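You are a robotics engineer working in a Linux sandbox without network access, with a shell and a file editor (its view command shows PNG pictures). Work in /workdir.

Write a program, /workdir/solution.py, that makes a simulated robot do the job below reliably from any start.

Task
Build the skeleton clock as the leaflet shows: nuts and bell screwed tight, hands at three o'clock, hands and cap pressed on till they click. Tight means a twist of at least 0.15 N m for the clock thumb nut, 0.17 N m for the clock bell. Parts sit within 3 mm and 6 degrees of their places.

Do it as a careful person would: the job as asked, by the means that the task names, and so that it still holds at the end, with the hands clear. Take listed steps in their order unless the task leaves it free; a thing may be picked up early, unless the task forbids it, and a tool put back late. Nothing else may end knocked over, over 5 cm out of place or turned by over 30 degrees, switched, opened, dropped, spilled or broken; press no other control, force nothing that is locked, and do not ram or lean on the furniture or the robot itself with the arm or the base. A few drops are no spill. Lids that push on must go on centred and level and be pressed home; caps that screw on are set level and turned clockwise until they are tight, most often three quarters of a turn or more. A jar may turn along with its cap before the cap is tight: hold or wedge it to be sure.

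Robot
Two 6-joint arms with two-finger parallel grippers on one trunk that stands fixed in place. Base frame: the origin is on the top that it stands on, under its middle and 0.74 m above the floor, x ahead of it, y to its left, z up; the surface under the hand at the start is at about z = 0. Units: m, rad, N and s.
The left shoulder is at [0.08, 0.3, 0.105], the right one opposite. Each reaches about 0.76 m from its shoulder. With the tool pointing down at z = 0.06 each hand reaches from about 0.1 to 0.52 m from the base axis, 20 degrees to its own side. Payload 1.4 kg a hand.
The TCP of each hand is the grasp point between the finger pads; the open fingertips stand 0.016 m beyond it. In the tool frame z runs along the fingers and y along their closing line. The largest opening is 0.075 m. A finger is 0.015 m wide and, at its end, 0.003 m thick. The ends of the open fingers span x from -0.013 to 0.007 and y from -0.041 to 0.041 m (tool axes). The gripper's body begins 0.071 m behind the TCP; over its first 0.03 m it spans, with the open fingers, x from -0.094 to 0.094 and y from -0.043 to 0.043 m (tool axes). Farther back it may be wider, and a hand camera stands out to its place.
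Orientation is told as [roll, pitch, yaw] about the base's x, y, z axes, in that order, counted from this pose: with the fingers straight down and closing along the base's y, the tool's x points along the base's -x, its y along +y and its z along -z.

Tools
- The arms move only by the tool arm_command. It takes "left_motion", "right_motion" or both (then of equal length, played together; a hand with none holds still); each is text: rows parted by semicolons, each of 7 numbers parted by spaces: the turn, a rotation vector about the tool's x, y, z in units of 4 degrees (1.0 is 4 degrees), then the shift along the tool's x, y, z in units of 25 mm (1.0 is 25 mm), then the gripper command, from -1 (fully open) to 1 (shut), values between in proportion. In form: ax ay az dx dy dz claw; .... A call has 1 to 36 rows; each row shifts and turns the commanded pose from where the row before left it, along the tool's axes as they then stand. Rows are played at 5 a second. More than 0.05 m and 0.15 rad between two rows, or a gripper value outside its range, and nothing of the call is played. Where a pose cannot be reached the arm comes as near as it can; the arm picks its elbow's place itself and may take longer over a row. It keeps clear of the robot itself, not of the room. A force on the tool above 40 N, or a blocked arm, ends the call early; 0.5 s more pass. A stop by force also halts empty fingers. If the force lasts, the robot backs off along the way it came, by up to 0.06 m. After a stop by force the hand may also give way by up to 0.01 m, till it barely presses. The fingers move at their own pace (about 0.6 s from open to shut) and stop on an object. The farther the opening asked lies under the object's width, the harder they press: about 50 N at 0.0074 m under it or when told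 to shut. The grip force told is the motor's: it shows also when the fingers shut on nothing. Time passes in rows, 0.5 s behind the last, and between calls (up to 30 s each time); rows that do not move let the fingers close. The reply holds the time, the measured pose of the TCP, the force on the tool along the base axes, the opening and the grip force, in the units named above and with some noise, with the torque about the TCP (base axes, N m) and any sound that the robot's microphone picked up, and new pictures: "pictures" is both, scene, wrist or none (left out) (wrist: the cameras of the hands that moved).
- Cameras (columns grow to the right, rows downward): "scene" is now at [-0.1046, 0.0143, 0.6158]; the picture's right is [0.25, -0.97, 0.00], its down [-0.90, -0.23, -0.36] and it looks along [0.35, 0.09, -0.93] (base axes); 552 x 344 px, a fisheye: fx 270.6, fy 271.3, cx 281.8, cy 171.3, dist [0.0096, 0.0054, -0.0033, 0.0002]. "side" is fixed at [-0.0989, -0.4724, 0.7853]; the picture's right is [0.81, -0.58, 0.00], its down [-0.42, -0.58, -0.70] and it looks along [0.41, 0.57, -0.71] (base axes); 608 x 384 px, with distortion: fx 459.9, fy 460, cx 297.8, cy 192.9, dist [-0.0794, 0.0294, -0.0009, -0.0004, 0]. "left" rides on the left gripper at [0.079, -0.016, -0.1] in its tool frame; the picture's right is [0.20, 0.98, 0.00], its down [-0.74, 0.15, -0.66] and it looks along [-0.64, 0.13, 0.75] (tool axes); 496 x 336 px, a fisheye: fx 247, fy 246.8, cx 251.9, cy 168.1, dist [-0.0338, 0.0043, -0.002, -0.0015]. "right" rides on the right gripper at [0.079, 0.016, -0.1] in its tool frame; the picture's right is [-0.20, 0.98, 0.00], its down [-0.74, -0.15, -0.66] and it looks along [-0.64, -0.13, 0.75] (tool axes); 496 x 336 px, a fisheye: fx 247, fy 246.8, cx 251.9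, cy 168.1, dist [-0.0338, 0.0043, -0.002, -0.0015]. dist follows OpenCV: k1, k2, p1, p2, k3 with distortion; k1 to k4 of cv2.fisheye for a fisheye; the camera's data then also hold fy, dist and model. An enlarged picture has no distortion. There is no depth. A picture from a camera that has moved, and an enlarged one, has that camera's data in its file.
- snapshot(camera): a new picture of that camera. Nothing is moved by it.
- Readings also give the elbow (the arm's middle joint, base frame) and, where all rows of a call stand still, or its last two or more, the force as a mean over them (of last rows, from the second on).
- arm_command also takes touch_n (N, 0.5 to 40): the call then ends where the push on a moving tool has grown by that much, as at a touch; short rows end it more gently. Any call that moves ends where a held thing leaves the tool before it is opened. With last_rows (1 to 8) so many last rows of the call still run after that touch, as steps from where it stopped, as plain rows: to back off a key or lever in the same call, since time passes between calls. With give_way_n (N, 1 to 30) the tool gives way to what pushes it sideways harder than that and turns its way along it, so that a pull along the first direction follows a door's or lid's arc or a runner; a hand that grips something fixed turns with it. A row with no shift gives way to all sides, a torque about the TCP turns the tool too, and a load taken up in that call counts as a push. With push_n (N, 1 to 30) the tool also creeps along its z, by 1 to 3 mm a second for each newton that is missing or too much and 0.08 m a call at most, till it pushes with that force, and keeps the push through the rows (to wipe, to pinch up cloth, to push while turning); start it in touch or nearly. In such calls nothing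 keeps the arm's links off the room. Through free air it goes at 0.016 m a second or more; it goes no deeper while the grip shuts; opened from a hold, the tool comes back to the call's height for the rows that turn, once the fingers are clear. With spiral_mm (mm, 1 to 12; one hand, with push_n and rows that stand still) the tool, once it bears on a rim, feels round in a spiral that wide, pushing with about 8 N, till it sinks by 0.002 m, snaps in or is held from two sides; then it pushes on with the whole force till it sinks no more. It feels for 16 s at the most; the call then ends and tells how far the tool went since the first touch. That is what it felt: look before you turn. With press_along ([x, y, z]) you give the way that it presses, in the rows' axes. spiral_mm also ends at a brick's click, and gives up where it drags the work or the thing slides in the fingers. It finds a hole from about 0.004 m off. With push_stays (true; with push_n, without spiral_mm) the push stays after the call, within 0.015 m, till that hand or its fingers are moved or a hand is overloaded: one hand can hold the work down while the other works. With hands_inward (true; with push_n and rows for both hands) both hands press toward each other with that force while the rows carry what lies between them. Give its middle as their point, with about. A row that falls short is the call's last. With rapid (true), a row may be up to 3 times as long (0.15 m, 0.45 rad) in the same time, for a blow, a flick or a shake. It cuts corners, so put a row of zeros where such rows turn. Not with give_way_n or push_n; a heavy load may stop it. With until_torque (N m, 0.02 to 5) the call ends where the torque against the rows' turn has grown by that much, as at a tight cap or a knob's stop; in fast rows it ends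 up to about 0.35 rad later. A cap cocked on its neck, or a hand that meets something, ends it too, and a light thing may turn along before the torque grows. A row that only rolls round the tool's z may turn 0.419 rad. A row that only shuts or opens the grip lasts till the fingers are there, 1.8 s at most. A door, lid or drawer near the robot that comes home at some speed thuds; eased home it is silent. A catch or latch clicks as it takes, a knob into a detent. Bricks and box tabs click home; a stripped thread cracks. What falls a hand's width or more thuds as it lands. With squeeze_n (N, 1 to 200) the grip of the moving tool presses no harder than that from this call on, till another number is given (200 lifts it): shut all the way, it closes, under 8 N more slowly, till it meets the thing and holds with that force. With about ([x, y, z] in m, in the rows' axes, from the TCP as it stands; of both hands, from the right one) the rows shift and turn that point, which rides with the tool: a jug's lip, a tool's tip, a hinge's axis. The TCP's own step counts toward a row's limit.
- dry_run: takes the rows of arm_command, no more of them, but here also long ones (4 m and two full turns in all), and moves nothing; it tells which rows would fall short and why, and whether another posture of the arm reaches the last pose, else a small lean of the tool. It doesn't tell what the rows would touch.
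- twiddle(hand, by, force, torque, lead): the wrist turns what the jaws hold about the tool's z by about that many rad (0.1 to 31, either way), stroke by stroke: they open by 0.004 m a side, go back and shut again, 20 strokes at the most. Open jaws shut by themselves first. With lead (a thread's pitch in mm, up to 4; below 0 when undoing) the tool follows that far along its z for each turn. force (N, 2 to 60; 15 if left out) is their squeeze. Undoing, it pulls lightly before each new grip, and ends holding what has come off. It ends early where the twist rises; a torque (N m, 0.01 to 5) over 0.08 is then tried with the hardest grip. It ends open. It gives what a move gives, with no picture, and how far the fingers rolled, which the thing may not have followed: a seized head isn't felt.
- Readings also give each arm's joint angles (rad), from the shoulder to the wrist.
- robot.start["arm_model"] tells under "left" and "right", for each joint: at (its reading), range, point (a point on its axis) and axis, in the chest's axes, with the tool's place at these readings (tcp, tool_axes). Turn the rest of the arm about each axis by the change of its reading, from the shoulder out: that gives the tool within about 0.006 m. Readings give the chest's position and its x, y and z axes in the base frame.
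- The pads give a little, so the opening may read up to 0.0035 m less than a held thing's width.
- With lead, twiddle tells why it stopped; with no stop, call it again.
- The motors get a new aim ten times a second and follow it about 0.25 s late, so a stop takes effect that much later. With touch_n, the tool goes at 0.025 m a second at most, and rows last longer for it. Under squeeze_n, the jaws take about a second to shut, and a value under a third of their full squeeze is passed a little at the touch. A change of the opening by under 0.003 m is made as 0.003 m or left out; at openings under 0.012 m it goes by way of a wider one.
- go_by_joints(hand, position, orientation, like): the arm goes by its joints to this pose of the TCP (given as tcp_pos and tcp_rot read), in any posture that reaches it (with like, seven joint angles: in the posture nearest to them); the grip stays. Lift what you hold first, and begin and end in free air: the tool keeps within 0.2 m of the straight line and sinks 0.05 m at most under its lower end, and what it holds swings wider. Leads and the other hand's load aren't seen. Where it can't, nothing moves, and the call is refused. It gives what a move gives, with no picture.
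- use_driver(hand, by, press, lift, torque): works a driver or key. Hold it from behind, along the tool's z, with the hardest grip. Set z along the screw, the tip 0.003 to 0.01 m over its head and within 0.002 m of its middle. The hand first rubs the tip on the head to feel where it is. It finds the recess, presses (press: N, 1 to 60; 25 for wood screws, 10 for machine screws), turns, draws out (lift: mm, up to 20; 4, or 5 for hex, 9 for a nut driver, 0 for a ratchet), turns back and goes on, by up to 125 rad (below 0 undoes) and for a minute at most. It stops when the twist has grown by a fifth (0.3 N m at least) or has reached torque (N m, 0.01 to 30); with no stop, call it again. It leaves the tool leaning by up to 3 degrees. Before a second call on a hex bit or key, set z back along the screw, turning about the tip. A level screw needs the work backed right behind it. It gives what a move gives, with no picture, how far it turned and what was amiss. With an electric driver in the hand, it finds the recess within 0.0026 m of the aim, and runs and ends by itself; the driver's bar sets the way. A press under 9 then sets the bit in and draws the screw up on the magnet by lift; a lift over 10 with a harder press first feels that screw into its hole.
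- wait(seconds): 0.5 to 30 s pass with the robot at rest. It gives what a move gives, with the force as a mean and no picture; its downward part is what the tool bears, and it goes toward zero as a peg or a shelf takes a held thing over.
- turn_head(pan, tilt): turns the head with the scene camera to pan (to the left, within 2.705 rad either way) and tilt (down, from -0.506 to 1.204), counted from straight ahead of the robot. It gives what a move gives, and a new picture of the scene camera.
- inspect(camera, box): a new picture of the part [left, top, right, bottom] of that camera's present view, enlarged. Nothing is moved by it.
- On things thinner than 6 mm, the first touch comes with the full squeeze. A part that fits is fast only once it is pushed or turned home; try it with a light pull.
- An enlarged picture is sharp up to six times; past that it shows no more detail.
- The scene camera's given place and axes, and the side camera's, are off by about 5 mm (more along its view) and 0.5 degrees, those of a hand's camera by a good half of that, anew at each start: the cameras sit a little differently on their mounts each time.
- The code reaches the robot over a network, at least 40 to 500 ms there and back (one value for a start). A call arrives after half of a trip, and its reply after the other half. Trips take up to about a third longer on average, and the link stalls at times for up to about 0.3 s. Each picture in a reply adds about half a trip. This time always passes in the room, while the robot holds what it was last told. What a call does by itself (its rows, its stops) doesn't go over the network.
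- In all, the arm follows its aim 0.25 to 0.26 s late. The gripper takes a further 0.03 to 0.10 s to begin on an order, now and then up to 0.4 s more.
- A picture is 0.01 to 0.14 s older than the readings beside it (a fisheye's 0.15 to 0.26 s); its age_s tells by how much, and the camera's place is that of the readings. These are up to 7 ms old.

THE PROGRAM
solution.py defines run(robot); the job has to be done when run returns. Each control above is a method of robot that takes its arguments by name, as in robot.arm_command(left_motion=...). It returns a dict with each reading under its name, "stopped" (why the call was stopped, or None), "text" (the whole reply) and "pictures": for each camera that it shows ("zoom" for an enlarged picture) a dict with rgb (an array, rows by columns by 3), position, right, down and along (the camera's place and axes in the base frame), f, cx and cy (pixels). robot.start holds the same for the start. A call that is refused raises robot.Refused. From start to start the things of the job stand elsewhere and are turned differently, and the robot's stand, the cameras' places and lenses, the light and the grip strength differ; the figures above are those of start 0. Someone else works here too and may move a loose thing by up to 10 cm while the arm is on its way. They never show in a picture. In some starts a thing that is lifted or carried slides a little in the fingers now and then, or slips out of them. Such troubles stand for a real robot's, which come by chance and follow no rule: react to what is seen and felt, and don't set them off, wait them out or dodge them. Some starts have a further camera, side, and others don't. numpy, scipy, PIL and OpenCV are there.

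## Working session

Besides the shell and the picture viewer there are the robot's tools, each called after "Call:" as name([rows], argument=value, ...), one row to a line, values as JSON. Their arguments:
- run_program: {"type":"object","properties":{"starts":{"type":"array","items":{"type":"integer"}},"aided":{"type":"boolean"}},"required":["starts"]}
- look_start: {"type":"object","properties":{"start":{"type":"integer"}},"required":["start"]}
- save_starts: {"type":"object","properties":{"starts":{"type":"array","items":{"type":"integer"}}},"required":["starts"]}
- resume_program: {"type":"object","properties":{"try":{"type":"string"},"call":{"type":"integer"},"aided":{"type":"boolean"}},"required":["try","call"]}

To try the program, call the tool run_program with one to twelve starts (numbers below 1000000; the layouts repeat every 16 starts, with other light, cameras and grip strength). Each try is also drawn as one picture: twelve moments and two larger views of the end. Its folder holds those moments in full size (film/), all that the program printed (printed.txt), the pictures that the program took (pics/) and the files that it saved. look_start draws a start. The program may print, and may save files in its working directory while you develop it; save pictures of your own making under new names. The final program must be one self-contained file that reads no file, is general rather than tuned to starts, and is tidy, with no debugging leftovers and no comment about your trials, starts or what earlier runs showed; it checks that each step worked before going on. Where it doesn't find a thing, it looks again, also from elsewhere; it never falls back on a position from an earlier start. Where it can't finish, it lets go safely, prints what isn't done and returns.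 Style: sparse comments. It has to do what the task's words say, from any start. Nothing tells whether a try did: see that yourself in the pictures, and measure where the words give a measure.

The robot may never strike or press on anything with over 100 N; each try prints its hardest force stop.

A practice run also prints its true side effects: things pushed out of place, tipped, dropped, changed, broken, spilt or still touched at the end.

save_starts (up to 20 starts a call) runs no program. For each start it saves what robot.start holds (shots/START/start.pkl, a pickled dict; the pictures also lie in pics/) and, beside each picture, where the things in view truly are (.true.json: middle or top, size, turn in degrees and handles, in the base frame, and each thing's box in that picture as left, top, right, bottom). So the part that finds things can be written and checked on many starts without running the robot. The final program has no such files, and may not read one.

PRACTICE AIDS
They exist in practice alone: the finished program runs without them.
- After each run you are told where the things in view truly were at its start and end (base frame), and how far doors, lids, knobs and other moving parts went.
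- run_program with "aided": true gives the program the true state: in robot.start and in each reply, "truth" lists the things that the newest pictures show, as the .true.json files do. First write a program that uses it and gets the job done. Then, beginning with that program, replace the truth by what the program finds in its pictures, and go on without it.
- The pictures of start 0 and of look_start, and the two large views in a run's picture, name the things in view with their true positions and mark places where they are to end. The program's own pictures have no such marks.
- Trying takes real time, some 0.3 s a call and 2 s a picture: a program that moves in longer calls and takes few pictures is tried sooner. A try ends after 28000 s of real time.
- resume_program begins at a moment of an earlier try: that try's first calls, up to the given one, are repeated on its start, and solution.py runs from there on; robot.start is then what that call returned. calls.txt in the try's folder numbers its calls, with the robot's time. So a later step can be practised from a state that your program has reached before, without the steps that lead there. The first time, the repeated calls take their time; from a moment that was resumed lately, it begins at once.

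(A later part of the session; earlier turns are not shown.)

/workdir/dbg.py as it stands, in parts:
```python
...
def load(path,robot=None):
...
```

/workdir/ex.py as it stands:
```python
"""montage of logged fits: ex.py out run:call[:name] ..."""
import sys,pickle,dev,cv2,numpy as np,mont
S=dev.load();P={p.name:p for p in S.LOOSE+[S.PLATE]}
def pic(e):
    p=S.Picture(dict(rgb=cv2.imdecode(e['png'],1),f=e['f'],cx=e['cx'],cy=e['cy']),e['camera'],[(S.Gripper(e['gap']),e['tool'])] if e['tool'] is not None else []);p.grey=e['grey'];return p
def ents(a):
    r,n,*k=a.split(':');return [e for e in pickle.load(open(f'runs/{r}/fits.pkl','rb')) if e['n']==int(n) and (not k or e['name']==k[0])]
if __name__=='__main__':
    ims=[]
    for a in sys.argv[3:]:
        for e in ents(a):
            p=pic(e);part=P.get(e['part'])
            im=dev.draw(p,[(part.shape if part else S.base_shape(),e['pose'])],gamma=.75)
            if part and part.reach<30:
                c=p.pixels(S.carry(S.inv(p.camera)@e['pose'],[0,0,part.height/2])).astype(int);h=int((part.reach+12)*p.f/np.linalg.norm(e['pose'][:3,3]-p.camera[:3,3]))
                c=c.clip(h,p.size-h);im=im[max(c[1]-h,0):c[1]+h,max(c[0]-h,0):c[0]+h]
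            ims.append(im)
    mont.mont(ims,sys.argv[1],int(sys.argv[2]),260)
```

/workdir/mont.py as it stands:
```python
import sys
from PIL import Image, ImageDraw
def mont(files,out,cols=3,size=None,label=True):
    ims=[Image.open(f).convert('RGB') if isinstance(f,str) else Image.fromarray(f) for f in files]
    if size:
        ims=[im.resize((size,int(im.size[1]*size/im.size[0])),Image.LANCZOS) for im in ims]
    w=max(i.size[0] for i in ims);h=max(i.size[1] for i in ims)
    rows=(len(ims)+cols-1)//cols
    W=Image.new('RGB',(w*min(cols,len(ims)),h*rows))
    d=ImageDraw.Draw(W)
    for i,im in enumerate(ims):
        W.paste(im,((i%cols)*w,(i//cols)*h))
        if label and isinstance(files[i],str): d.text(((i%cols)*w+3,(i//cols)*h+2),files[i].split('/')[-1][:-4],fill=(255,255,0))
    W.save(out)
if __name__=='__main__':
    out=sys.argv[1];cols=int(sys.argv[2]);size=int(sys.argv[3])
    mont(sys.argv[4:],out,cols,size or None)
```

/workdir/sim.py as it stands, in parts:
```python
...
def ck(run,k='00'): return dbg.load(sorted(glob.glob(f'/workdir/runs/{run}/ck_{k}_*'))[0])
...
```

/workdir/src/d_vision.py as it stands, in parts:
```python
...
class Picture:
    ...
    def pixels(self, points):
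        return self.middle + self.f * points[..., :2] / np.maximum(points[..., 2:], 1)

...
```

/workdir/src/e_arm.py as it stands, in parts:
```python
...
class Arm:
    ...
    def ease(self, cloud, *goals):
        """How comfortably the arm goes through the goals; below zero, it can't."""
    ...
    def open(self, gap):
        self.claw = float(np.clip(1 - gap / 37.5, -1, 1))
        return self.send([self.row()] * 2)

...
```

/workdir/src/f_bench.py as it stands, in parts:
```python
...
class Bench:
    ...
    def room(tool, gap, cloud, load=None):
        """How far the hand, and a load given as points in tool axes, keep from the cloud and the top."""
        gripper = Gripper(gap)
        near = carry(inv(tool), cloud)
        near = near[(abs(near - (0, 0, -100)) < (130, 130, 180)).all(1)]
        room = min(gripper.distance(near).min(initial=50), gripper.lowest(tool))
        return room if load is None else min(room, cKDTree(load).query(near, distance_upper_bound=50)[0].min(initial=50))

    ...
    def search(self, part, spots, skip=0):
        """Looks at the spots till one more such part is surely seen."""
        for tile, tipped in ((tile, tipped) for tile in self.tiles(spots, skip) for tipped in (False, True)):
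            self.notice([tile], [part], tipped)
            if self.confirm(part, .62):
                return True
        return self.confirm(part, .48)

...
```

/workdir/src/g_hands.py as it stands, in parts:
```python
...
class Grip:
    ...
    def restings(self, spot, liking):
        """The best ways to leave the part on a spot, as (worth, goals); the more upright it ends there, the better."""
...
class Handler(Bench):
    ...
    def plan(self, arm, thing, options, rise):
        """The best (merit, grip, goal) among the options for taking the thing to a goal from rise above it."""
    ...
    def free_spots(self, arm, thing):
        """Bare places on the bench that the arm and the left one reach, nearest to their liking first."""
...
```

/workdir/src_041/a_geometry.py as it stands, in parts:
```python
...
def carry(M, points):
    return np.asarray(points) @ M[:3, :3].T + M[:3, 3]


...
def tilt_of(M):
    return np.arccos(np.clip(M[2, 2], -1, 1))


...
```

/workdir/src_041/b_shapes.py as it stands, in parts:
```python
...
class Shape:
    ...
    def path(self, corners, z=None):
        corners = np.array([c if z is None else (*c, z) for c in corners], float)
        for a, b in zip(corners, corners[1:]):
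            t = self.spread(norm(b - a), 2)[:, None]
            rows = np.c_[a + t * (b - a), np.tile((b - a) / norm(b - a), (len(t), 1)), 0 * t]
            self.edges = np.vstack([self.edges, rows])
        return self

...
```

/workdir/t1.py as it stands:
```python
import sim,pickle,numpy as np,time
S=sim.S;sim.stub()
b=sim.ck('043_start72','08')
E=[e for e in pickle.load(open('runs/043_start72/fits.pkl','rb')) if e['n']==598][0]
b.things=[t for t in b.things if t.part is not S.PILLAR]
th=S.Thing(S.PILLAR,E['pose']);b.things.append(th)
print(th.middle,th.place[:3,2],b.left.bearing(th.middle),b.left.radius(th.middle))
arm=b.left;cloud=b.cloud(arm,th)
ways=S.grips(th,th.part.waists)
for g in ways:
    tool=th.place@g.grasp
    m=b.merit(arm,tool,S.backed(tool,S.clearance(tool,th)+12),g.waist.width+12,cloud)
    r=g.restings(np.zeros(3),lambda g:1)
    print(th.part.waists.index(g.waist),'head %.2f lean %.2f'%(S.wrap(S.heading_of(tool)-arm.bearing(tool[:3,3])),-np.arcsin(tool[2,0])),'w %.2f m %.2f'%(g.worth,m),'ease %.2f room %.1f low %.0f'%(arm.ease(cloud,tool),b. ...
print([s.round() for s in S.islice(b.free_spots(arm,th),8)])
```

```bash
cd /workdir && sed -i 's/==598/==627/; s/^    print(th.part.waists/    if r and r[0][0]>.3: print(th.part.waists/' t1.py && cat >> t1.py <<'E'
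for spot in S.islice(b.free_spots(arm,th),8):
    t=time.time();m,g,goal=b.plan(arm,th,[o for w in ways for o in w.restings(spot,lambda g:1)],15)
    print(spot,round(m,2),round(S.tilt_of(goal),2),round(time.time()-t,1))
g=[g for g in ways if g.restings(np.zeros(3),lambda g:1)[0][0]>.6 and g.merit and g.merit>0]
for g in g[:2]:
  for spot in (np.array([145,20,0.]),np.array([250,-0,0.]),np.array([300,450,0.])):
    w,_,goals=g.restings(spot,lambda g:1)[0]
    print(spot,[ '%.1f/%.0f'%(arm.ease(cloud,goal@g.grasp),b.room(goal@g.grasp,25,cloud)) for goal,l in goals()], -np.arcsin((next(goals())[0]@g.grasp)[2,0]))
E
python t1.py
python - <<'E'
import sys;sys.path.insert(0,'/workdir')
import pickle,ex,mont,numpy as np
S=ex.S;ims=[]
for r in ('043_start72','043_start73','043_start74','043_start75'):
    L=[e for e in pickle.load(open(f'/workdir/runs/{r}/fits.pkl','rb')) if e['name']=='tile']
    import sim
    b=sim.ck(r);c=S.carry(b.base,(40,240,0))
    L.sort(key=lambda e:np.linalg.norm(e['spot'][:2]-c[:2]))
    for e in L[:2]: ims.append(ex.pic(e).image.clip(0,255).astype(np.uint8))
mont.mont(ims,'/workdir/v/a.png',4,330)
E
```

```text
[146.34  23.67   9.62] [-0.27  0.96 -0.  ] -1.2928370995389757 286.91579298082047
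0 head -0.01 lean 0.40 w 0.94 m 1.00 ease 1.00 room 28.9 low 65 ['0.63', '0.13', '0.13']
0 head -0.01 lean 0.55 w 0.91 m 1.00 ease 1.00 room 26.7 low 45 ['0.67', '0.63', '0.13']
0 head -0.01 lean 0.70 w 0.88 m 1.00 ease 1.00 room 24.0 low 24 ['0.71', '0.67', '0.64']
0 head -0.01 lean 0.85 w 0.83 m -1.00 ease 0.74 room 2.8 low 3 ['0.70', '0.66', '0.63']
0 head -0.01 lean 1.00 w 0.80 m -1.00 ease 0.24 room -18.4 low -18 ['0.69', '0.65', '0.62']
0 head 3.13 lean -0.48 w 0.88 m -1.00 ease -1.00 room 30.8 low 31 ['0.67', '0.63', '0.12']
0 head 3.13 lean -0.60 w 0.86 m -1.00 ease -1.00 room 16.4 low 16 ['0.71', '0.67', '0.64']
1 head -0.01 lean 0.40 w 0.70 m 1.00 ease 1.00 room 18.7 low 64 ['0.47', '0.10', '0.09']
1 head -0.01 lean 0.55 w 0.67 m 1.00 ease 1.00 room 18.7 low 45 ['0.49', '0.46', '0.09']
1 head -0.01 lean 0.70 w 0.63 m 1.00 ease 1.00 room 18.7 low 24 ['0.51', '0.48', '0.46']
1 head -0.01 lean 0.85 w 0.61 m -1.00 ease 1.00 room 2.8 low 3 ['0.51', '0.48', '0.46']
1 head -0.01 lean 1.00 w 0.59 m -1.00 ease 0.61 room -18.4 low -18 ['0.51', '0.48', '0.46']
1 head 3.14 lean -0.48 w 0.66 m -1.00 ease -1.00 room 18.7 low 30 ['0.50', '0.48', '0.09']
1 head 3.14 lean -0.60 w 0.64 m -1.00 ease -1.00 room 15.6 low 16 ['0.53', '0.50', '0.47']
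[array([145.,  20.,   0.]), array([115.,  20.,   0.]), array([160.,  50.,   0.]), array([100., -10.,   0.]), array([130., -10.,   0.]), array([130.,  50.,   0.]), array([100.,  50.,   0.]), array([160.,  80.,   0.])]
[145.  20.   0.] 0.15 1.57 1.9
[115.  20.   0.] 0.14 1.57 2.6
[160.  50.   0.] 0.15 1.57 1.8
[100. -10.   0.] 0.48 0.2 0.7
[130. -10.   0.] 0.31 0.2 1.0
[130.  50.   0.] 0.15 1.57 1.2
[100.  50.   0.] 0.48 0.2 0.5
[160.  80.   0.] 0.15 1.57 1.1
[145.  20.   0.] ['-1.0/-12', '0.5/-14', '-0.5/-22', '-1.1/-14', '-0.4/-24', '-1.0/-11', '-1.0/5', '-1.0/5', '-1.0/5', '-1.0/5', '-1.5/-8', '-1.6/-21', '-1.9/-21', '-1.3/-21', '-1.0/-21', '-1.0/-10', '-1.0/5', '-1.0/-3', '-1.0/-23', '-1.0/-35', '-1.0/-35', '-1.0/-3', '-1.0/2', '-1.0/0'] -0.9793916153610236
[250.   0.   0.] ['-1.0/-11', '-1.0/-12', '-0.3/-35', '-0.5/-24', '-0.2/-24', '-1.0/-28', '-1.0/-22', '-1.0/-14', '-1.0/-15', '-1.0/-13', '-1.0/0', '-1.0/5', '-0.5/5', '0.3/5', '0.4/-7', '-1.0/-7', '-1.0/-7', '-1.0/-30', '-1.0/-18', '-1.0/-31', '-1.0/-12', '-1.0/-12', '-1.0/-12', '-1.0/-13'] -0.9793916153610236
[300. 450.   0.] ['-1.0/5', '-1.0/5', '-1.0/5', '-1.0/5', '-1.0/-5', '-1.0/-25', '-1.0/-35', '-1.0/-35', '-1.6/-30', '-1.5/-11', '-1.6/5', '-0.0/5', '-1.0/5', '-1.0/5', '-1.0/5', '-1.0/5', '-1.0/5', '0.3/5', '0.2/5', '0.3/5', '0.5/5', '-1.0/5', '-1.0/5', '-1.0/5'] -0.9793916153610236
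[145.  20.   0.] ['-1.0/-11', '0.7/-14', '-0.4/-22', '-1.0/-14', '-0.2/-17', '-1.0/-7', '-1.0/10', '-1.0/10', '-1.0/10', '-1.0/10', '-1.6/-8', '-1.4/-16', '-1.9/-16', '-1.2/-16', '-1.0/-17', '-1.0/-10', '-1.0/10', '-1.0/-3', '-1.0/-22', '-1.0/-35', '-1.0/-35', '-1.0/-3', '-1.0/5', '-1.0/3'] -0.9275663857857042
[250.   0.   0.] ['-1.0/-7', '-1.0/-12', '-0.1/-35', '-0.5/-21', '0.1/-22', '-0.4/-25', '-1.0/-19', '-1.0/-14', '-1.0/-14', '-1.0/-12', '-1.0/1', '-1.0/10', '-0.6/10', '0.3/9', '0.5/-6', '-1.0/-3', '-1.0/-4', '-1.0/-36', '-1.0/-26', '-1.0/-35', '-1.0/-10', '-1.0/-10', '-1.0/-10', '-1.0/-10'] -0.9275663857857042
[300. 450.   0.] ['-1.0/10', '-1.0/10', '-1.0/10', '-1.0/10', '-1.0/-2', '-1.0/-25', '-1.0/-35', '-1.0/-33', '-1.4/-25', '-1.2/-11', '-1.2/7', '0.2/10', '-1.0/10', '-1.0/10', '-1.0/10', '-1.0/10', '-1.0/10', '0.3/10', '0.3/10', '0.4/10', '0.6/10', '0.2/10', '-1.0/10', '-1.0/10'] -0.9275663857857042
```

View /workdir/v/a.png

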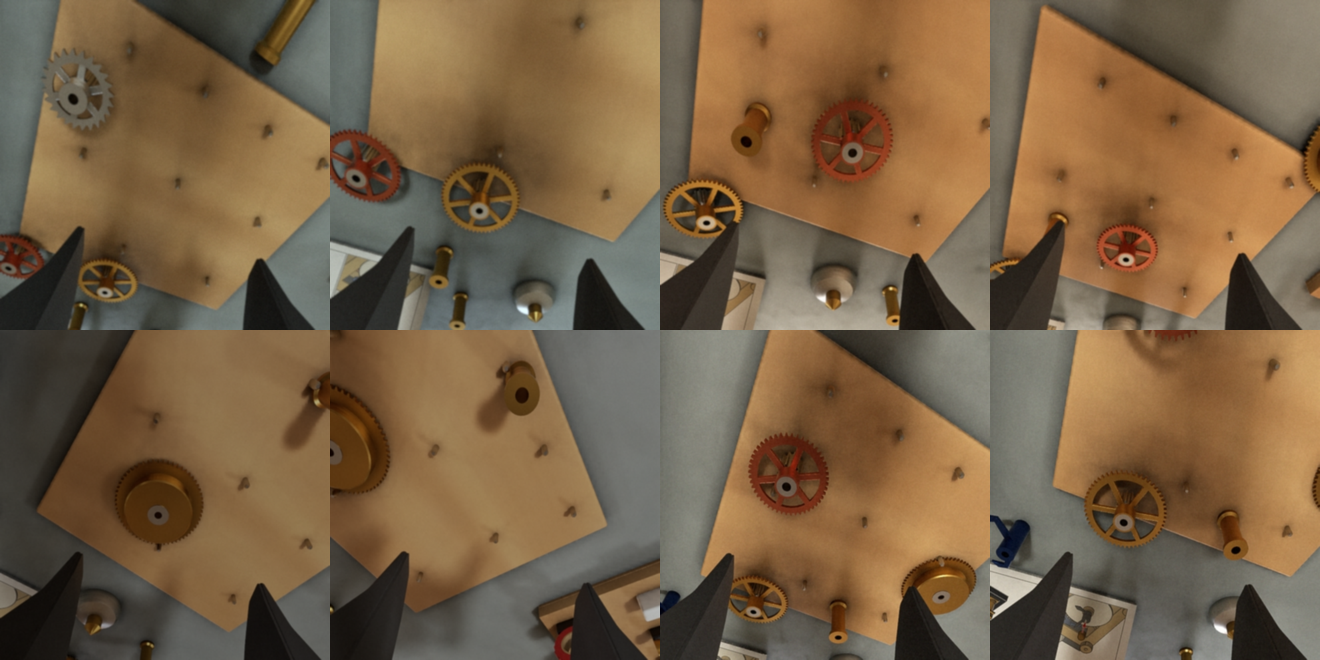

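```bash
cd /workdir && awk '/checkpoint 02/{f=1} /checkpoint 03/{f=0} f' runs/043_start73/out.txt | cut -c1-170 | head -120
```

```text
== checkpoint 02 250 t=588 cpu=144
plan copper wheel [342. 364.  29.] 0.88 tilt 0 merit 0.86
pick left copper wheel [342. 364.  29.] tilt 0 waist 0 lean 0.18 merit 0.95
   0253_locate copper 0.85/311 [0.5 1.8 -0.2 -0.1 0.1 0.0] tilt0
   0255_locate copper 0.86/307 [0.4 0.3 0.1 0.1 0.0 0.0] tilt0
   0258_locate copper 0.86/279 [-0.1 -0.1 -0.0 0.0 -0.0 0.0] tilt0
   259 shut tip [343.3 367.4 39.2] lag [-1.6 0.2 -0.5] F [-3.7 -1.1 1.6] M [0.00 -0.09 -0.01] gap 14.3 
   0261_hold copper 0.88/211 [-0.5 0.1 0.2 0.1 -0.2 -0.0] tilt0
   0263_hold copper 0.78/212 [-0.3 -15.7 4.6 -28.9 0.6 -0.0] tilt29
   0264_base  0.72/842 [0.2 -0.6 0.1 -0.3 -0.3 -0.0] tilt0
   0264_hold copper 0.77/211 [-0.0 0.5 -0.2 0.2 0.1 0.0] tilt29
   miss [ -1.62 -18.68  48.79] [-29.56   1.14  -0.17]
Trying again: the copper wheel has turned in the fingers.
put [175.  65.   0.] tilt 0 lean 0.68 merit 0.88
   0266_hold copper 0.72/212 [-0.0 0.2 0.1 -0.1 -0.1 0.0] tilt1
   267 set down tip [178.5 58.8 28.1] lag [0.0 0.0 -0.0] F [-1.4 1.1 6.1] M [-0.01 0.02 0.00] gap 14.3 stopped in row 6 (left hand): the force 
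   TRUE 268 copper wheel [168  59  19] tilt 0 yaw -172.0
   0270_locate copper 0.83/302 [-0.2 -0.3 0.3 -0.9 0.2 0.0] tilt0
plan copper wheel [177.  61.  17.] 1.0 tilt 0 merit 0.85
pick left copper wheel [177.  61.  17.] tilt 0 waist 0 lean 0.18 merit 0.94
   0274_locate copper 0.84/314 [-0.5 0.0 1.2 0.0 -0.2 -0.0] tilt0
   0278_locate copper 0.87/307 [1.5 0.1 0.0 -0.0 -0.0 0.0] tilt0
   0282_locate copper 0.83/277 [-0.8 0.4 0.2 -0.0 0.1 0.0] tilt0
   284 shut tip [178.3 59.3 28.7] lag [-0.6 -0.8 -0.5] F [-3.8 4.3 -0.0] M [-0.08 -0.03 0.03] gap 14.3 
   0286_hold copper 0.88/207 [-0.8 -0.8 0.2 -1.1 0.1 -0.0] tilt1
   0288_hold copper 0.85/211 [14.4 -0.0 4.1 0.6 -25.5 -0.2] tilt26
   0289_base  0.72/863 [0.4 -0.1 0.2 -0.3 -0.3 0.0] tilt0
   0289_hold copper 0.74/211 [0.2 0.0 -0.0 0.1 -0.2 0.0] tilt26
   miss [16.77 -2.06 49.96] [  0.31 -26.75   0.41]
Trying again: the copper wheel has turned in the fingers.
put [175.  65.   0.] tilt 0 lean 0.63 merit 0.89
   0291_hold copper 0.77/209 [-0.7 -0.3 0.5 -0.0 0.2 0.0] tilt1
   293 set down tip [177.5 62.3 26.7] lag [0.0 0.0 0.0] F [1.5 -2.0 5.7] M [-0.04 0.03 0.00] gap 14.3 stopped in row 3 (left hand): the force 
   0296_locate copper 0.86/301 [0.1 -0.4 0.7 0.2 -0.3 -0.0] tilt0
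plan copper wheel [177.  64.  18.] 1.0 tilt 0 merit 0.86
pick left copper wheel [177.  64.  18.] tilt 0 waist 0 lean 0.18 merit 0.95
   0300_locate copper 0.85/312 [-0.5 -0.7 1.1 0.2 -0.0 -0.0] tilt0
   0304_locate copper 0.87/306 [0.3 0.4 0.2 -0.0 0.0 0.0] tilt0
   0309_locate copper 0.90/284 [-0.6 0.1 -0.3 0.0 -0.0 0.0] tilt0
   311 shut tip [178.0 64.3 27.8] lag [-0.7 -1.7 0.5] F [1.9 -3.7 3.4] M [0.03 -0.04 0.01] gap 15.1 
   0313_hold copper 0.87/218 [0.1 0.3 0.5 -0.1 0.1 -0.0] tilt1
   0315_hold copper 0.83/217 [4.8 13.9 4.2 24.3 -7.5 -0.1] tilt26
   0316_base  0.73/851 [0.9 -0.0 0.2 -0.2 -0.4 0.0] tilt0
   0316_hold copper 0.73/215 [-0.1 -0.4 -0.2 -0.1 0.1 -0.0] tilt26
   miss [ 4.47 16.73 50.16] [25.37 -7.42  0.16]
Trying again: the copper wheel has turned in the fingers.
put [175.  65.   0.] tilt 0 lean 0.62 merit 0.89
   0318_hold copper 0.75/217 [0.4 -0.3 0.5 0.1 -0.1 0.0] tilt1
   320 set down tip [176.7 61.0 27.4] lag [0.0 0.0 0.0] F [0.9 -0.6 6.6] M [-0.10 -0.03 0.00] gap 14.3 stopped in row 3 (left hand): the force 
   TRUE 321 copper wheel [166  63  19] tilt 0 yaw 9.0
   0323_locate copper 0.86/302 [0.9 -0.6 0.1 -0.2 -0.1 -0.0] tilt0
plan copper wheel [175.  65.  17.] 1.0 tilt 0 merit 0.84
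pick left copper wheel [175.  65.  17.] tilt 0 waist 0 lean 0.18 merit 0.91
   0327_locate copper 0.85/314 [0.3 0.2 0.8 0.0 0.1 0.0] tilt0
   0329_locate copper 0.87/308 [-0.2 -0.2 0.5 -0.0 -0.0 0.0] tilt0
   0334_locate copper 0.88/283 [-1.0 -0.1 -0.1 0.0 0.0 0.0] tilt0
   336 shut tip [176.0 63.8 29.2] lag [-0.6 -1.5 0.2] F [0.0 0.3 -0.1] M [0.03 0.08 0.05] gap 15.1 
   0338_hold copper 0.87/219 [-0.9 0.7 0.5 0.5 -0.1 -0.0] tilt0
   0340_hold copper 0.84/214 [-15.1 0.3 4.0 -0.5 28.0 -0.2] tilt29
   0341_base  0.72/845 [0.5 -0.2 0.4 -0.3 -0.3 0.0] tilt0
   0341_hold copper 0.76/214 [0.0 -0.0 -0.0 -0.0 -0.0 0.0] tilt29
   miss [-17.3    1.4   47.82] [ 0.06 29.25  0.33]
Trying again: the copper wheel has turned in the fingers.
put [175.  65.   0.] tilt 0 lean 0.67 merit 0.89
   0343_hold copper 0.75/214 [0.4 0.4 0.3 0.1 -0.0 0.0] tilt1
   345 set down tip [177.8 59.9 28.2] lag [0.0 0.0 -0.0] F [-1.4 1.6 7.9] M [0.03 0.02 0.00] gap 14.3 stopped in row 3 (left hand): the force 
   0348_locate copper 0.82/302 [-0.5 0.6 0.5 0.2 1.0 0.0] tilt0
plan copper wheel [177.  62.  18.] 1.0 tilt 0 merit 0.85
pick left copper wheel [177.  62.  18.] tilt 0 waist 0 lean 0.18 merit 0.93
   0352_locate copper 0.85/315 [0.2 0.3 1.0 -0.2 -0.0 0.0] tilt0
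   0354_locate copper 0.90/308 [0.1 0.0 0.3 0.0 0.0 -0.0] tilt0
   0359_locate copper 0.88/282 [0.4 -0.3 -0.2 -0.0 0.1 -0.0] tilt0
   361 shut tip [178.6 61.4 28.1] lag [0.2 -0.8 -0.9] F [-0.7 1.7 -0.6] M [0.01 0.04 0.00] gap 14.3 
   0363_hold copper 0.88/212 [-0.5 -0.5 0.7 0.2 1.0 0.0] tilt1
   TRUE 364 copper wheel [196  36  17] tilt 50 yaw -153.0
   EVENT 364 None stopped in row 5 (left hand): the held thing left the tool; the commanded pose i [191.  74. 124.]
   STOP (75, 130, None) -0.7 q [0.98 0.05 1.76 1.39 1.73 1.31] elbow 57.0 tip [195.  60. 110.] goal [ 0.6   0.29  1.53  1.24  1.55 -0.02] least 57 [[0.0791, 0.271, 0.369]
Trying again: stopped in row 5 (left hand): the held thing left the tool; the commanded pose is now the measured one.
   0392_examine copper 0.71/0 [-1.0 1.5 0.1 0.9 0.7 0.0] tilt51
   0392_examine copper 0.71/0 [-1.0 1.5 0.1 0.9 0.7 0.0] tilt51
   0392_examine copper 0.71/0 [-1.0 1.5 0.1 0.9 0.7 0.0] tilt51
plan copper wheel [205.  38.  18.] 0.71 tilt 51 merit 0.0
pick left copper wheel [205.  38.  18.] tilt 51 waist 0 lean 0.10 merit 1.00
   0395_locate copper 0.68/302 [-0.1 -1.2 1.0 -0.8 -0.7 0.0] tilt50
   0399_locate copper 0.67/302 [0.1 -0.8 0.5 -0.1 0.1 0.0] tilt50
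   0404_locate copper 0.60/224 [-0.6 1.6 -0.0 0.2 0.4 -0.0] tilt50
   406 shut tip [211.4 24.1 23.7] lag [0.4 -2.3 -0.2] F [-1.9 3.3 -0.2] M [0.01 -0.08 0.05] gap 15.4 
   0408_hold copper 0.60/204 [-0.7 1.7 -0.1 -0.3 0.2 -0.0] tilt50
put [175.  65.   0.] tilt 0 lean 0.99 merit 0.68
   0410_hold copper 0.62/201 [0.3 2.2 0.6 0.6 -0.4 -0.0] tilt2
   411 set down tip [176.8 53.1 31.7] lag [-1.2 0.4 0.1] F [-0.3 -0.5 4.4] M [0.14 0.11 0.12] gap 15.4 
   TRUE 412 copper wheel [168  55  19] tilt 0 yaw 180.0
   0419_examine copper 0.98/0 [1.1 -3.7 3.5 0.2 0.6 3.1] tilt0
   0419_examine copper 0.98/0 [1.1 -3.7 3.5 0.2 0.6 3.1] tilt0
   0419_examine copper 0.98/0 [1.1 -3.7 3.5 0.2 0.6 3.1] tilt0
plan copper wheel [177.  58.  20.] 0.98 tilt 0 merit 0.86
pick left copper wheel [177.  58.  20.] tilt 0 waist 0 lean 0.18 merit 0.94
   0422_locate copper 0.85/318 [-0.4 -2.4 -1.0 -0.1 -0.2 0.0] tilt0
   0426_locate copper 0.83/309 [1.2 0.2 0.6 -0.1 0.1 -0.0] tilt0
   0431_locate copper 0.82/282 [-0.6 -0.2 -0.3 0.1 0.1 -0.0] tilt0
   432 shut tip [176.6 55.7 28.9] lag [0.1 0.3 1.3] F [1.9 -0.9 3.0] M [0.05 0.04 -0.01] gap 14.3 
   0434_hold copper 0.89/210 [-0.1 -1.1 0.0 -0.4 0.4 0.0] tilt1
   0436_hold copper 0.87/210 [0.2 0.2 0.1 0.5 -1.0 0.0] tilt1
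   0437_base  0.74/870 [0.8 -0.1 0.3 -0.2 -0.4 0.1] tilt0
   0437_hold copper 0.76/210 [-0.2 -0.0 -0.2 -0.0 0.1 0.0] tilt1
   miss [ 0.6   3.27 45.59] [ 1.01 -1.13 -0.88]
   0439_base  0.75/811 [0.8 0.3 -0.2 -0.2 -0.3 0.1] tilt0
   0439_hold copper 0.80/209 [0.1 0.0 -0.0 -0.0 -0.2 -0.0] tilt1
   miss [ 0.47 -2.15 42.33] [-0.89 -0.03  0.75]
   0441_base  0.73/830 [0.6 -0.1 -0.1 -0.2 -0.2 0.1] tilt0
   0441_hold copper 0.77/210 [0.1 0.0 -0.0 0.1 -0.1 0.0] tilt0
   miss [ 0.26  0.39 38.23] [-0.05  0.11  0.1 ]
   0443_base  0.72/837 [0.7 -0.3 -0.1 -0.3 -0.2 0.0] tilt0
   0443_hold copper 0.75/211 [0.0 -0.0 0.1 -0.1 0.0 0.0] tilt1
   miss [-0.05 -0.16 27.79] [-0.22  0.16  0.13]
   443 entered 8.2 tip [331.2 103.3 82.3] lag [-0.8 0.5 3.0] F [-0.6 -0.2 2.2] M [0.12 0.06 0.09] gap 14.3 
   TRUE 446 copper wheel [322 103  44] tilt 0 yaw -54.0
   0448_base  0.72/858 [0.1 -1.0 0.4 -0.2 -0.3 -0.2] tilt0
   0449_seated copper 0.85/298 [-0.2 0.1 -0.1 0.1 0.3 0.0] tilt0
```

```bash
cd /workdir && for n in 260 262 285 287 312 314 339 362 364 433 435; do sed -n "${n}p" runs/043_start73/calls.txt | cut -c1-420; done; head -3 runs/043_start73/calls.txt | cut -c1-200; awk '/checkpoint 02/{f=1} /checkpoint 03/{f=0} f' runs/043_start75/out.txt | grep -v "_locate\|_base\|_examine" | cut -c1-170 | head -50; python ex.py v/a.png 4 043_start73:286 043_start73:288 043_start73:315 043_start73:340
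```

```text
260 612.2 s arm_command
262 619.5 s arm_command
285 663.4 s arm_command
287 669.2 s arm_command
312 714.1 s arm_command
314 719.5 s arm_command
339 768.1 s arm_command
362 812.7 s arm_command
364 816.1 s arm_command
433 970.1 s arm_command
435 977.8 s arm_command
1 1.7 s turn_head
2 2.4 s inspect
3 4.4 s turn_head
== checkpoint 02 235 t=444 cpu=81
plan copper wheel [270. 321.  28.] 0.93 tilt 1 merit 0.92
pick left copper wheel [270. 321.  28.] tilt 1 waist 0 lean 0.10 merit 0.93
   TRUE 237 copper wheel [314 368  27] tilt 50 yaw 64.0
Trying again: the copper wheel is not where it was.
plan copper wheel [313. 372.  27.] 0.87 tilt 50 merit 0.01
   bare [160.  20.   0.] 901 0.0
pick left copper wheel [313. 372.  27.] tilt 50 waist 0 lean -0.05 merit 0.98
   262 shut tip [321.8 379.6 33.5] lag [-4.1 1.9 -1.4] F [-2.1 -0.5 3.1] M [-0.05 -0.03 -0.04] gap 14.7 
   0264_hold copper 0.82/235 [-0.5 -0.2 -0.3 -0.1 0.9 0.0] tilt50
put [160.  20.   0.] tilt 0 lean 0.83 merit 0.85
   TRUE 265 copper wheel [329 370  27] tilt 50 yaw 85.0
   EVENT 265 None stopped in row 4 (left hand): the held thing left the tool; the commanded pose i [324. 378. 183.]
   STOP (135, 135, 300) -3.0 q [-0.37  0.12  1.46  1.48  1.54  0.37] elbow 57.0 tip [324. 378. 165.] goal [ 1.22 -0.46  2.61  0.13  1.5  -0.09] least 57 [[0.108, 0.318, 0
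Trying again: stopped in row 4 (left hand): the held thing left the tool; the commanded pose is now the measured one.
plan copper wheel [327. 373.  29.] 0.98 tilt 52 merit 0.6
pick left copper wheel [327. 373.  29.] tilt 52 waist 0 lean -0.60 merit 0.88
   286 shut tip [323.7 365.3 32.2] lag [-1.5 0.1 -0.6] F [3.1 -2.5 0.6] M [-0.06 0.05 0.09] gap 14.7 
   0288_hold copper 0.88/211 [-0.0 -0.1 -0.1 -0.3 -0.5 0.0] tilt50
   0290_hold copper 0.77/216 [0.3 14.0 3.2 25.0 -0.2 -0.2] tilt25
   0291_hold copper 0.81/216 [-0.1 -0.2 -0.1 -0.0 -0.0 -0.0] tilt25
   miss [ 3.02 16.68 49.  ] [25.2  -1.26 -0.13]
Trying again: the copper wheel has turned in the fingers.
put [160.  20.   0.] tilt 0 lean 0.74 merit 0.87
   0293_hold copper 0.77/216 [-0.3 0.5 -0.1 0.2 0.1 -0.0] tilt1
   296 set down tip [162.7 10.9 31.3] lag [-0.0 -0.0 0.0] F [1.2 -0.4 0.5] M [0.03 0.02 -0.06] gap 14.3 stopped in row 3 (left hand): the force 
   TRUE 297 copper wheel [164  12  19] tilt 2 yaw 126.0
plan copper wheel [163.  14.  20.] 1.0 tilt 1 merit 0.94
pick left copper wheel [163.  14.  20.] tilt 1 waist 0 lean 0.10 merit 0.96
   311 shut tip [163.5 12.1 30.8] lag [-0.0 0.4 1.7] F [-0.8 4.1 1.2] M [-0.06 0.04 -0.01] gap 15.0 
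   TRUE 312 copper wheel [185 -17  17] tilt 50 yaw 109.0
   EVENT 312 None stopped in row 5 (left hand): the held thing left the tool; the commanded pose i [160.   6.  75.]
Trying again: the copper wheel has slipped from the fingers.
plan copper wheel [185. -17.  20.] 0.82 tilt 50 merit 0.0
pick right copper wheel [185. -17.  20.] tilt 50 waist 0 lean -0.35 merit 0.90
   338 shut tip [191.9 -21.7 24.1] lag [-0.8 0.6 -0.2] F [-2.3 -1.8 -0.1] M [0.06 0.01 0.00] gap 14.7 
   0340_hold copper 0.92/212 [-0.5 -0.9 0.9 -0.1 0.1 0.0] tilt50
put [175.   5.   0.] tilt 0 lean 0.52 merit 0.91
   0342_hold copper 0.91/211 [-0.3 -0.4 0.3 -0.2 0.1 0.0] tilt1
   344 set down tip [174.8 5.3 32.2] lag [0.0 0.0 0.0] F [0.8 0.6 0.9] M [-0.10 0.03 0.01] gap 14.7 stopped in row 3 (right hand): the force
   TRUE 345 copper wheel [173   2  19] tilt 0 yaw -118.0
plan copper wheel [175.   3.  23.] 1.0 tilt 0 merit 0.91
pick left copper wheel [175.   3.  23.] tilt 0 waist 0 lean 0.10 merit 0.93
   360 shut tip [172.7 1.3 31.8] lag [-3.3 -0.7 2.5] F [-2.0 4.1 1.1] M [0.03 -0.09 0.00] gap 14.5 
   0362_hold copper 0.92/220 [0.3 -0.0 0.3 0.0 -0.1 0.0] tilt1
   0364_hold copper 0.91/221 [0.6 0.6 -0.1 0.7 -0.9 0.0] tilt1
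   0365_hold copper 0.84/219 [0.0 0.1 0.0 0.1 -0.1 0.0] tilt1
   miss [-1.15  4.62 48.24] [ 0.25 -1.61 -0.26]
   0367_hold copper 0.87/220 [0.0 0.1 0.1 -0.0 -0.0 -0.0] tilt1
   miss [ 0.43 -1.31 41.79] [-0.44  0.38  0.09]
```

View /workdir/v/a.png

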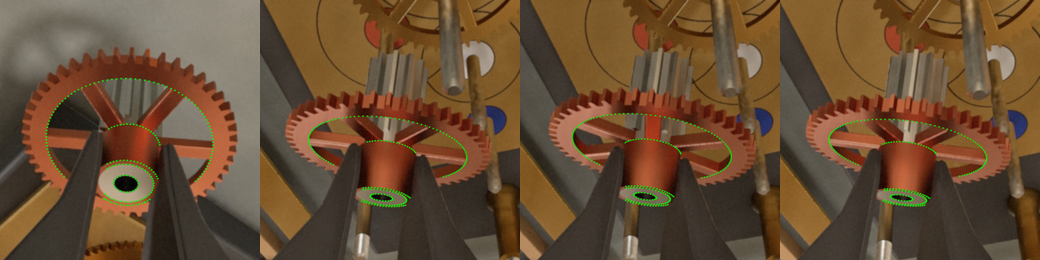

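```bash
cd /workdir && cat > slips.py <<'E'
import glob,re,sys,numpy as np
for d in sorted(sum((glob.glob(f'runs/{r}_start*') for r in sys.argv[1:]),[])):
    try: L=open(d+'/out.txt').read().split('\n')
    except FileNotFoundError: continue
    out=[]
    for l in L:
        if l.startswith('pick'): p=l.split();out.append(p[1][0].upper()+p[2][:3])
        m=re.search(r'_hold (\S+).* (\d\.\d+)/\d+ \[(.*)\]',l)
        if m and out:
            v=np.array(m[3].split(),float)
            if float(m[2])>.55 and (np.linalg.norm(v[3:5])>4 or np.linalg.norm(v[:3])>3): out[-1]+='~%.0f°/%.0f'%(np.linalg.norm(v[3:5]),v[2])
        if 'EVENT' in l and 'left the tool' in l and out: out[-1]+='!OUT'
    print(d[5:],' '.join(out[:46]))
E
python slips.py 018 038 041 043
```

```text
018_start0 
018_start5 
038_start32 
038_start34 
038_start35 
038_start42 
041_start48 Lbar Lbra Lcop Lesc Lanc Lpil Lpil Lpil Lpil Lpil Lpil Lpil Lpil Lfro Lthu Lthu Lthu Lthu Lthu Lthu Lthu Lthu Lthu Lthu Lthu Rthu Lthu Lthu Lthu Lthu Lthu Lthu Lthu Lthu Lthu Rthu Lthu Lthu Lthu Rthu Lthu Rthu Lthu Lthu Lbel!OUT!OUT!OUT!OUT!OUT Rdia
041_start51 Lbar Lbra Lcop Lesc Lanc Lpil
041_start53 Lbar Lbar Lbra Lcop Lesc~12°/1 Lanc Lpil Lpil Lpil Lpil Lfro Lthu!OUT Lthu Lthu Lthu Lbel Lbel Lbel Rdia Ldia Rhou Lhou Lhou Lhou Lhou Lhou Lhou Lhou Lhou Lhou Rmin Lmin
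041_start57 Lbar Lbar Lbra Lcop Lesc Lanc Lpil Lpil Lpil Lpil
043_start72 Lbar Lbra Lcop Lesc Lanc Lpil Lpil Lpil Rpil Lpil Lpil Lpil Lpil Lpil Lpil Lpil Lpil Lpil Lpil Lpil Lpil Lpil Lpil Lpil Lpil Lpil Lpil Lpil Lpil Lpil Lpil Lpil Lpil Lpil Lpil Lpil Lpil Lpil Lpil Lpil Lpil Lpil Lpil Lpil Lpil Lpil
043_start73 Lbar!OUT Lbar Lbra Lcop~29°/5 Lcop~26°/4 Lcop~25°/4 Lcop~28°/4 Lcop!OUT Lcop Lcop Lesc Lanc Lpil Lpil Lpil Lpil Lpil Lfro~0°/-2
043_start74 Lbar Lbra Lbra Lcop Lesc Ranc Lanc Lpil Lpil Lpil Lpil Lfro Lfro Lthu Lthu Lthu Lthu Lbel Rdia Ldia Lhou Lmin Lcap Lcap Lcap Lcap Lcap Lcap Lcap Rcap Rcap Rcap Lcap
043_start75 Lbar Lbra Lcop Lcop!OUT Lcop~25°/3 Lcop!OUT Rcop Lcop Lesc Lanc Lpil Lpil Lpil Lpil Lpil Lfro Lfro Lthu Lthu Lthu Lthu Lthu Lbel Rdia!OUT Rdia Ldia Rhou Lhou Rmin Lmin Rcap Lcap
```

```bash
cd /workdir && awk '/checkpoint 09/{f=1} /checkpoint 10/{f=0} f' runs/043_start74/out.txt | grep -v "_base\|_examine" | grep "miss\|entered\|stuck\|Trying\|pick\|shut\|seated" | cut -c1-150 | head -48; python - <<'E'
import sys;sys.path.insert(0,'/workdir')
import pickle,ex,mont,numpy as np,cv2
S=ex.S;ims=[]
L=[e for e in pickle.load(open('/workdir/runs/043_start74/fits.pkl','rb')) if e['name']=='seated' and e['part']=='pillar']
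for e in L[:4]:
    p=ex.pic(e);c=p.pixels(S.carry(S.inv(p.camera)@e['pose'],[0,0,48])).astype(int);h=int(14*p.f/np.linalg.norm(e['pose'][:3,3]+48*S.UP-p.camera[:3,3]))
    im=cv2.imdecode(e['png'],1);c=c.clip(h,p.size-h);ims.append(cv2.resize(im[c[1]-h:c[1]+h,c[0]-h:c[0]+h],(400,400),interpolation=cv2.INTER_CUBIC))
mont.mont(ims,'/workdir/v/a.png',4,330)
E
```

```text
pick left front plate [371.  49.  15.] tilt 0 waist 0 lean 0.10 merit 0.96
   522 shut tip [369.8 46.1 13.1] lag [-1.3 -5.1 3.3] F [1.4 -1.2 2.3] M [0.16 0.16 0.02] gap 23.8 
   miss [ 0.25  0.13 53.62] [-0.02  0.05  0.65]
   miss [-1.48  0.08 47.92] [-0.15 -0.52 -0.02]
   miss [ 0.19  0.97 46.14] [ 0.31  0.13 -0.09]
   miss [-0.41 -0.37 46.55] [-0.09 -0.17  0.09]
   miss [-0.35  0.06 34.77] [0.09 0.38 0.05]
   535 entered 8.7 tip [301.0 227.0 102.5] lag [-1.2 1.0 0.6] F [-2.5 0.4 -2.6] M [0.07 0.03 0.07] gap 23.8 
   miss [ 0.69  0.32 20.06] [-0.12  0.13  0.01]
   miss [ 0.16  0.47 15.88] [-0.06  0.18 -0.02]
   miss [0.66 0.05 5.69] [-0.16 -0.28  0.02]
   541 entered 6.8 tip [302.0 225.8 73.3] lag [-1.0 -0.3 1.0] F [0.1 0.4 -0.3] M [0.08 0.09 -0.01] gap 23.8 
   miss [0.58 0.04 5.58] [-0.17 -0.24  0.05]
   miss [-0.18 -0.41  5.01] [-0.11 -0.09 -0.11]
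   miss [-0.77 -0.22  1.35] [-1.42 -0.05 -0.09]
   548 entered 0.2 tip [300.8 226.2 68.9] lag [0.0 -0.7 0.0] F [-0.4 0.6 0.5] M [0.02 0.01 -0.01] gap 23.8 stopped in row 2 (left hand): the force 
   miss [-0.72 -0.2   5.49] [-1.36  0.18 -0.15]
   miss [-0.65 -0.85  6.02] [-0.92  0.34 -0.1 ]
   miss [-0.63 -0.78  6.32] [ 0.08  0.05 -0.19]
   miss [-0.67 -0.71  4.9 ] [ 0.11  0.13 -0.15]
   miss [-0.6  -0.63  4.78] [ 0.11  0.18 -0.13]
   miss [-0.75 -0.49  4.05] [ 0.03 -0.07 -0.09]
   miss [ 0.97 -0.13  4.7 ] [ 0.   -0.15  0.16]
   miss [ 0.9  -0.06  4.86] [-0.01 -0.14  0.19]
   miss [ 0.78 -0.03  4.94] [ 0.02 -0.16  0.22]
   miss [-0.78  0.82  2.63] [-0.02 -0.06  0.14]
   569 entered 0.3 tip [300.9 227.3 70.3] lag [-0.1 -0.8 -0.1] F [-0.2 -0.6 5.9] M [0.00 0.07 0.00] gap 23.8 stopped in row 3 (left hand): the force 
   miss [-0.74  0.8   5.63] [0.04 0.07 0.15]
   miss [0.5  0.19 6.46] [-0.03 -0.02  0.12]
   miss [-0.83  0.7   2.69] [ 0.06 -0.13  0.12]
   576 entered 0.1 tip [300.7 226.8 70.3] lag [-0.2 -0.8 0.2] F [-3.6 0.7 6.4] M [0.02 -0.03 0.00] gap 23.8 stopped in row 3 (left hand): the force 
   miss [-0.72  0.38  5.94] [0.04 0.12 0.1 ]
   miss [-0.1   0.16  6.91] [0.02 0.06 0.08]
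   miss [-0.89  0.5   1.3 ] [ 1.45 -0.12  0.04]
   583 entered 0.1 tip [300.5 226.4 68.9] lag [-0.2 -0.5 -0.2] F [1.0 -1.3 5.2] M [0.03 0.24 0.04] gap 23.8 stopped in row 3 (left hand): the force 
   miss [-0.78  0.51  4.88] [1.47 0.04 0.02]
   miss [-0.5   0.13  5.93] [0.07 0.08 0.39]
   miss [-0.72  0.21  1.26] [ 1.38 -0.07  0.13]
   590 entered 0.3 tip [300.8 226.8 68.8] lag [-0.1 -0.6 -0.3] F [-1.6 -2.0 4.8] M [0.13 0.26 0.04] gap 23.8 stopped in row 3 (left hand): the force 
   miss [-0.73  0.24  4.75] [1.4  0.01 0.15]
   miss [-0.04 -0.15  5.45] [0.12 0.23 0.51]
   miss [ 0.04 -0.12  5.99] [0.07 0.13 0.52]
   miss [-0.44  0.18  5.36] [-0.05 -0.26 -0.47]
   miss [-0.59  0.43  1.3 ] [-1.52 -0.13 -0.38]
   601 entered 0.0 tip [300.9 226.8 69.0] lag [-0.2 -0.4 -0.0] F [-0.7 -0.8 2.5] M [-0.01 -0.11 0.00] gap 23.8 stopped in row 3 (left hand): the force
Trying again: the front plate does not go onto its pin.
pick left front plate [184. 505.  17.] tilt 4 waist 0 lean 0.18 merit 1.00
   633 shut tip [185.5 504.7 12.3] lag [-0.5 -1.5 0.1] F [-0.2 4.3 1.5] M [-0.26 -0.03 -0.02] gap 23.8 
```

View /workdir/v/a.png

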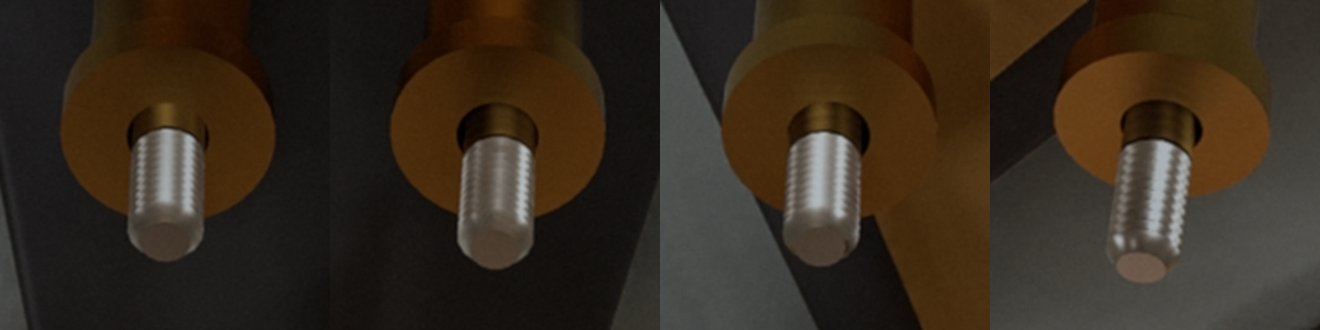

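```bash
cd /workdir && for s in 73 75; do awk '/checkpoint 09/{f=1} /checkpoint 10/{f=0} f' runs/043_start$s/out.txt | grep -v "_base\|_examine\|_hold\|miss" | cut -c1-150 | head -24; done; n=$(ls runs/043_start75 | grep plate.jpg | head -1 | cut -c1-4); python mont.py v/a.png 3 400 $(ls runs/043_start7[345]/*_plate.jpg | grep "/0[01]")
```

```text
== checkpoint 09 661 t=1392 cpu=217
plan front plate [391. -44.  14.] 0.78 tilt 0 merit 0.44
pick left front plate [391. -44.  14.] tilt 0 waist 0 lean 0.25 merit 0.83
   0664_locate front  0.78/672 [0.6 -1.4 2.0 -0.2 0.1 -0.1] tilt0
   0667_locate front  0.81/658 [-1.4 -1.7 -0.0 -0.1 0.0 -0.2] tilt0
   0670_locate front  0.81/646 [-0.2 -0.0 -0.0 -0.0 -0.0 0.1] tilt0
   672 shut tip [391.0 -47.6 14.1] lag [-0.7 -1.4 0.9] F [-8.3 8.3 0.2] M [-0.10 -0.30 -0.03] gap 23.8 
   685 entered 8.0 tip [304.2 129.0 104.5] lag [-2.1 1.5 -0.1] F [0.0 -0.7 -0.2] M [0.12 0.13 0.02] gap 23.8 
   695 entered 6.2 tip [303.6 128.0 75.7] lag [-0.4 2.2 -0.2] F [1.3 -0.4 -0.3] M [0.02 0.19 -0.01] gap 23.8 
   699 entered -0.4 tip [302.9 128.2 70.4] lag [1.1 -0.4 0.2] F [-4.0 3.1 4.0] M [0.03 -0.02 -0.03] gap 23.8 stopped in row 3 (left hand): the force 
   713 entered -0.0 tip [302.8 127.6 69.7] lag [0.7 2.5 3.8] F [-3.7 3.9 9.1] M [-0.30 -0.19 -0.12] gap 23.8 
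Trying again: the front plate has slipped from the fingers.
   TRUE 718 front plate [305 129  72] tilt 1 yaw -90.0
overlook 0.36 [345.3 149.   15.6] -179.23
   0723_plate front  0.41/719 [6.8 16.3 10.4 -0.0 -1.8 -1.2] tilt2
overlook 0.28 [451.8  -3.8  11.2] 90.84
   0728_plate front  0.29/736 [-2.6 -3.8 -5.7 0.4 1.5 -1.4] tilt2
Searching for the front plate.
   no go: there is no clear way
   no go: there is no clear way
   no go: there is no clear way
overlook 0.21 [220.8 554.6  11.9] 55.31
   0774_plate front  0.16/706 [13.5 8.2 -0.5 -1.2 -1.0 3.1] tilt2
overlook 0.23 [225.8 559.4  10.9] 55.52
== checkpoint 09 601 t=1053 cpu=128
plan front plate [380. -48.  15.] 0.86 tilt 0 merit 0.66
pick left front plate [380. -48.  15.] tilt 0 waist 0 lean 0.18 merit 0.92
   0604_locate front  0.84/667 [-0.8 -0.1 1.5 -0.4 0.0 -0.1] tilt0
   0606_locate front  0.52/657 [-2.2 0.4 -0.1 0.2 -0.1 -0.2] tilt0
   0611_locate front  0.84/615 [0.6 -1.5 -0.6 -0.2 -0.0 0.0] tilt0
   613 shut tip [377.3 -52.0 17.8] lag [0.6 2.1 1.9] F [-3.8 4.3 0.8] M [-0.06 0.09 -0.04] gap 0.0 
overlook 0.89 [381.1 -47.4  14.7] 6.85
   0621_plate front  0.84/727 [-0.0 -0.0 1.7 -0.2 0.1 0.1] tilt0
plan front plate [381. -47.  15.] 0.84 tilt 0 merit 0.0
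overlook 0.90 [380.9 -47.4  15. ] 6.82
   0626_plate front  0.84/724 [0.3 0.0 1.3 -0.3 -0.0 0.2] tilt0
Trying again: there is no way to take the front plate.
plan front plate [381. -47.  15.] 0.84 tilt 0 merit 0.66
pick left front plate [381. -47.  15.] tilt 0 waist 0 lean 0.18 merit 0.89
   0629_locate front  0.83/660 [-0.8 -0.1 1.6 -0.4 0.0 -0.1] tilt0
   0633_locate front  0.84/653 [-1.1 -0.9 -0.1 0.0 0.0 -0.2] tilt0
   0638_locate front  0.84/635 [-1.2 -0.4 -1.3 0.1 -0.0 -0.0] tilt0
   640 shut tip [378.5 -50.0 12.4] lag [-1.5 0.7 0.6] F [1.6 -0.7 2.0] M [-0.03 0.21 0.00] gap 23.8 
   651 entered 8.5 tip [295.7 130.4 102.5] lag [-2.4 2.2 -1.1] F [1.9 -1.9 -0.6] M [0.11 0.05 0.05] gap 23.8 
   659 entered 7.5 tip [295.1 131.0 72.4] lag [-2.3 0.8 -0.4] F [-0.2 -0.2 -0.5] M [0.06 0.07 0.02] gap 23.8 
   662 entered 2.8 tip [293.6 131.1 66.8] lag [-0.3 0.2 0.0] F [4.0 -1.2 5.2] M [-0.03 -0.12 0.03] gap 23.8 stopped in row 4 (left hand): the force 
   TRUE 663 front plate [304 131  71] tilt 0 yaw -90.0
   0666_seated front  0.85/647 [-1.1 0.6 -0.7 0.0 -0.0 -0.1] tilt0
```

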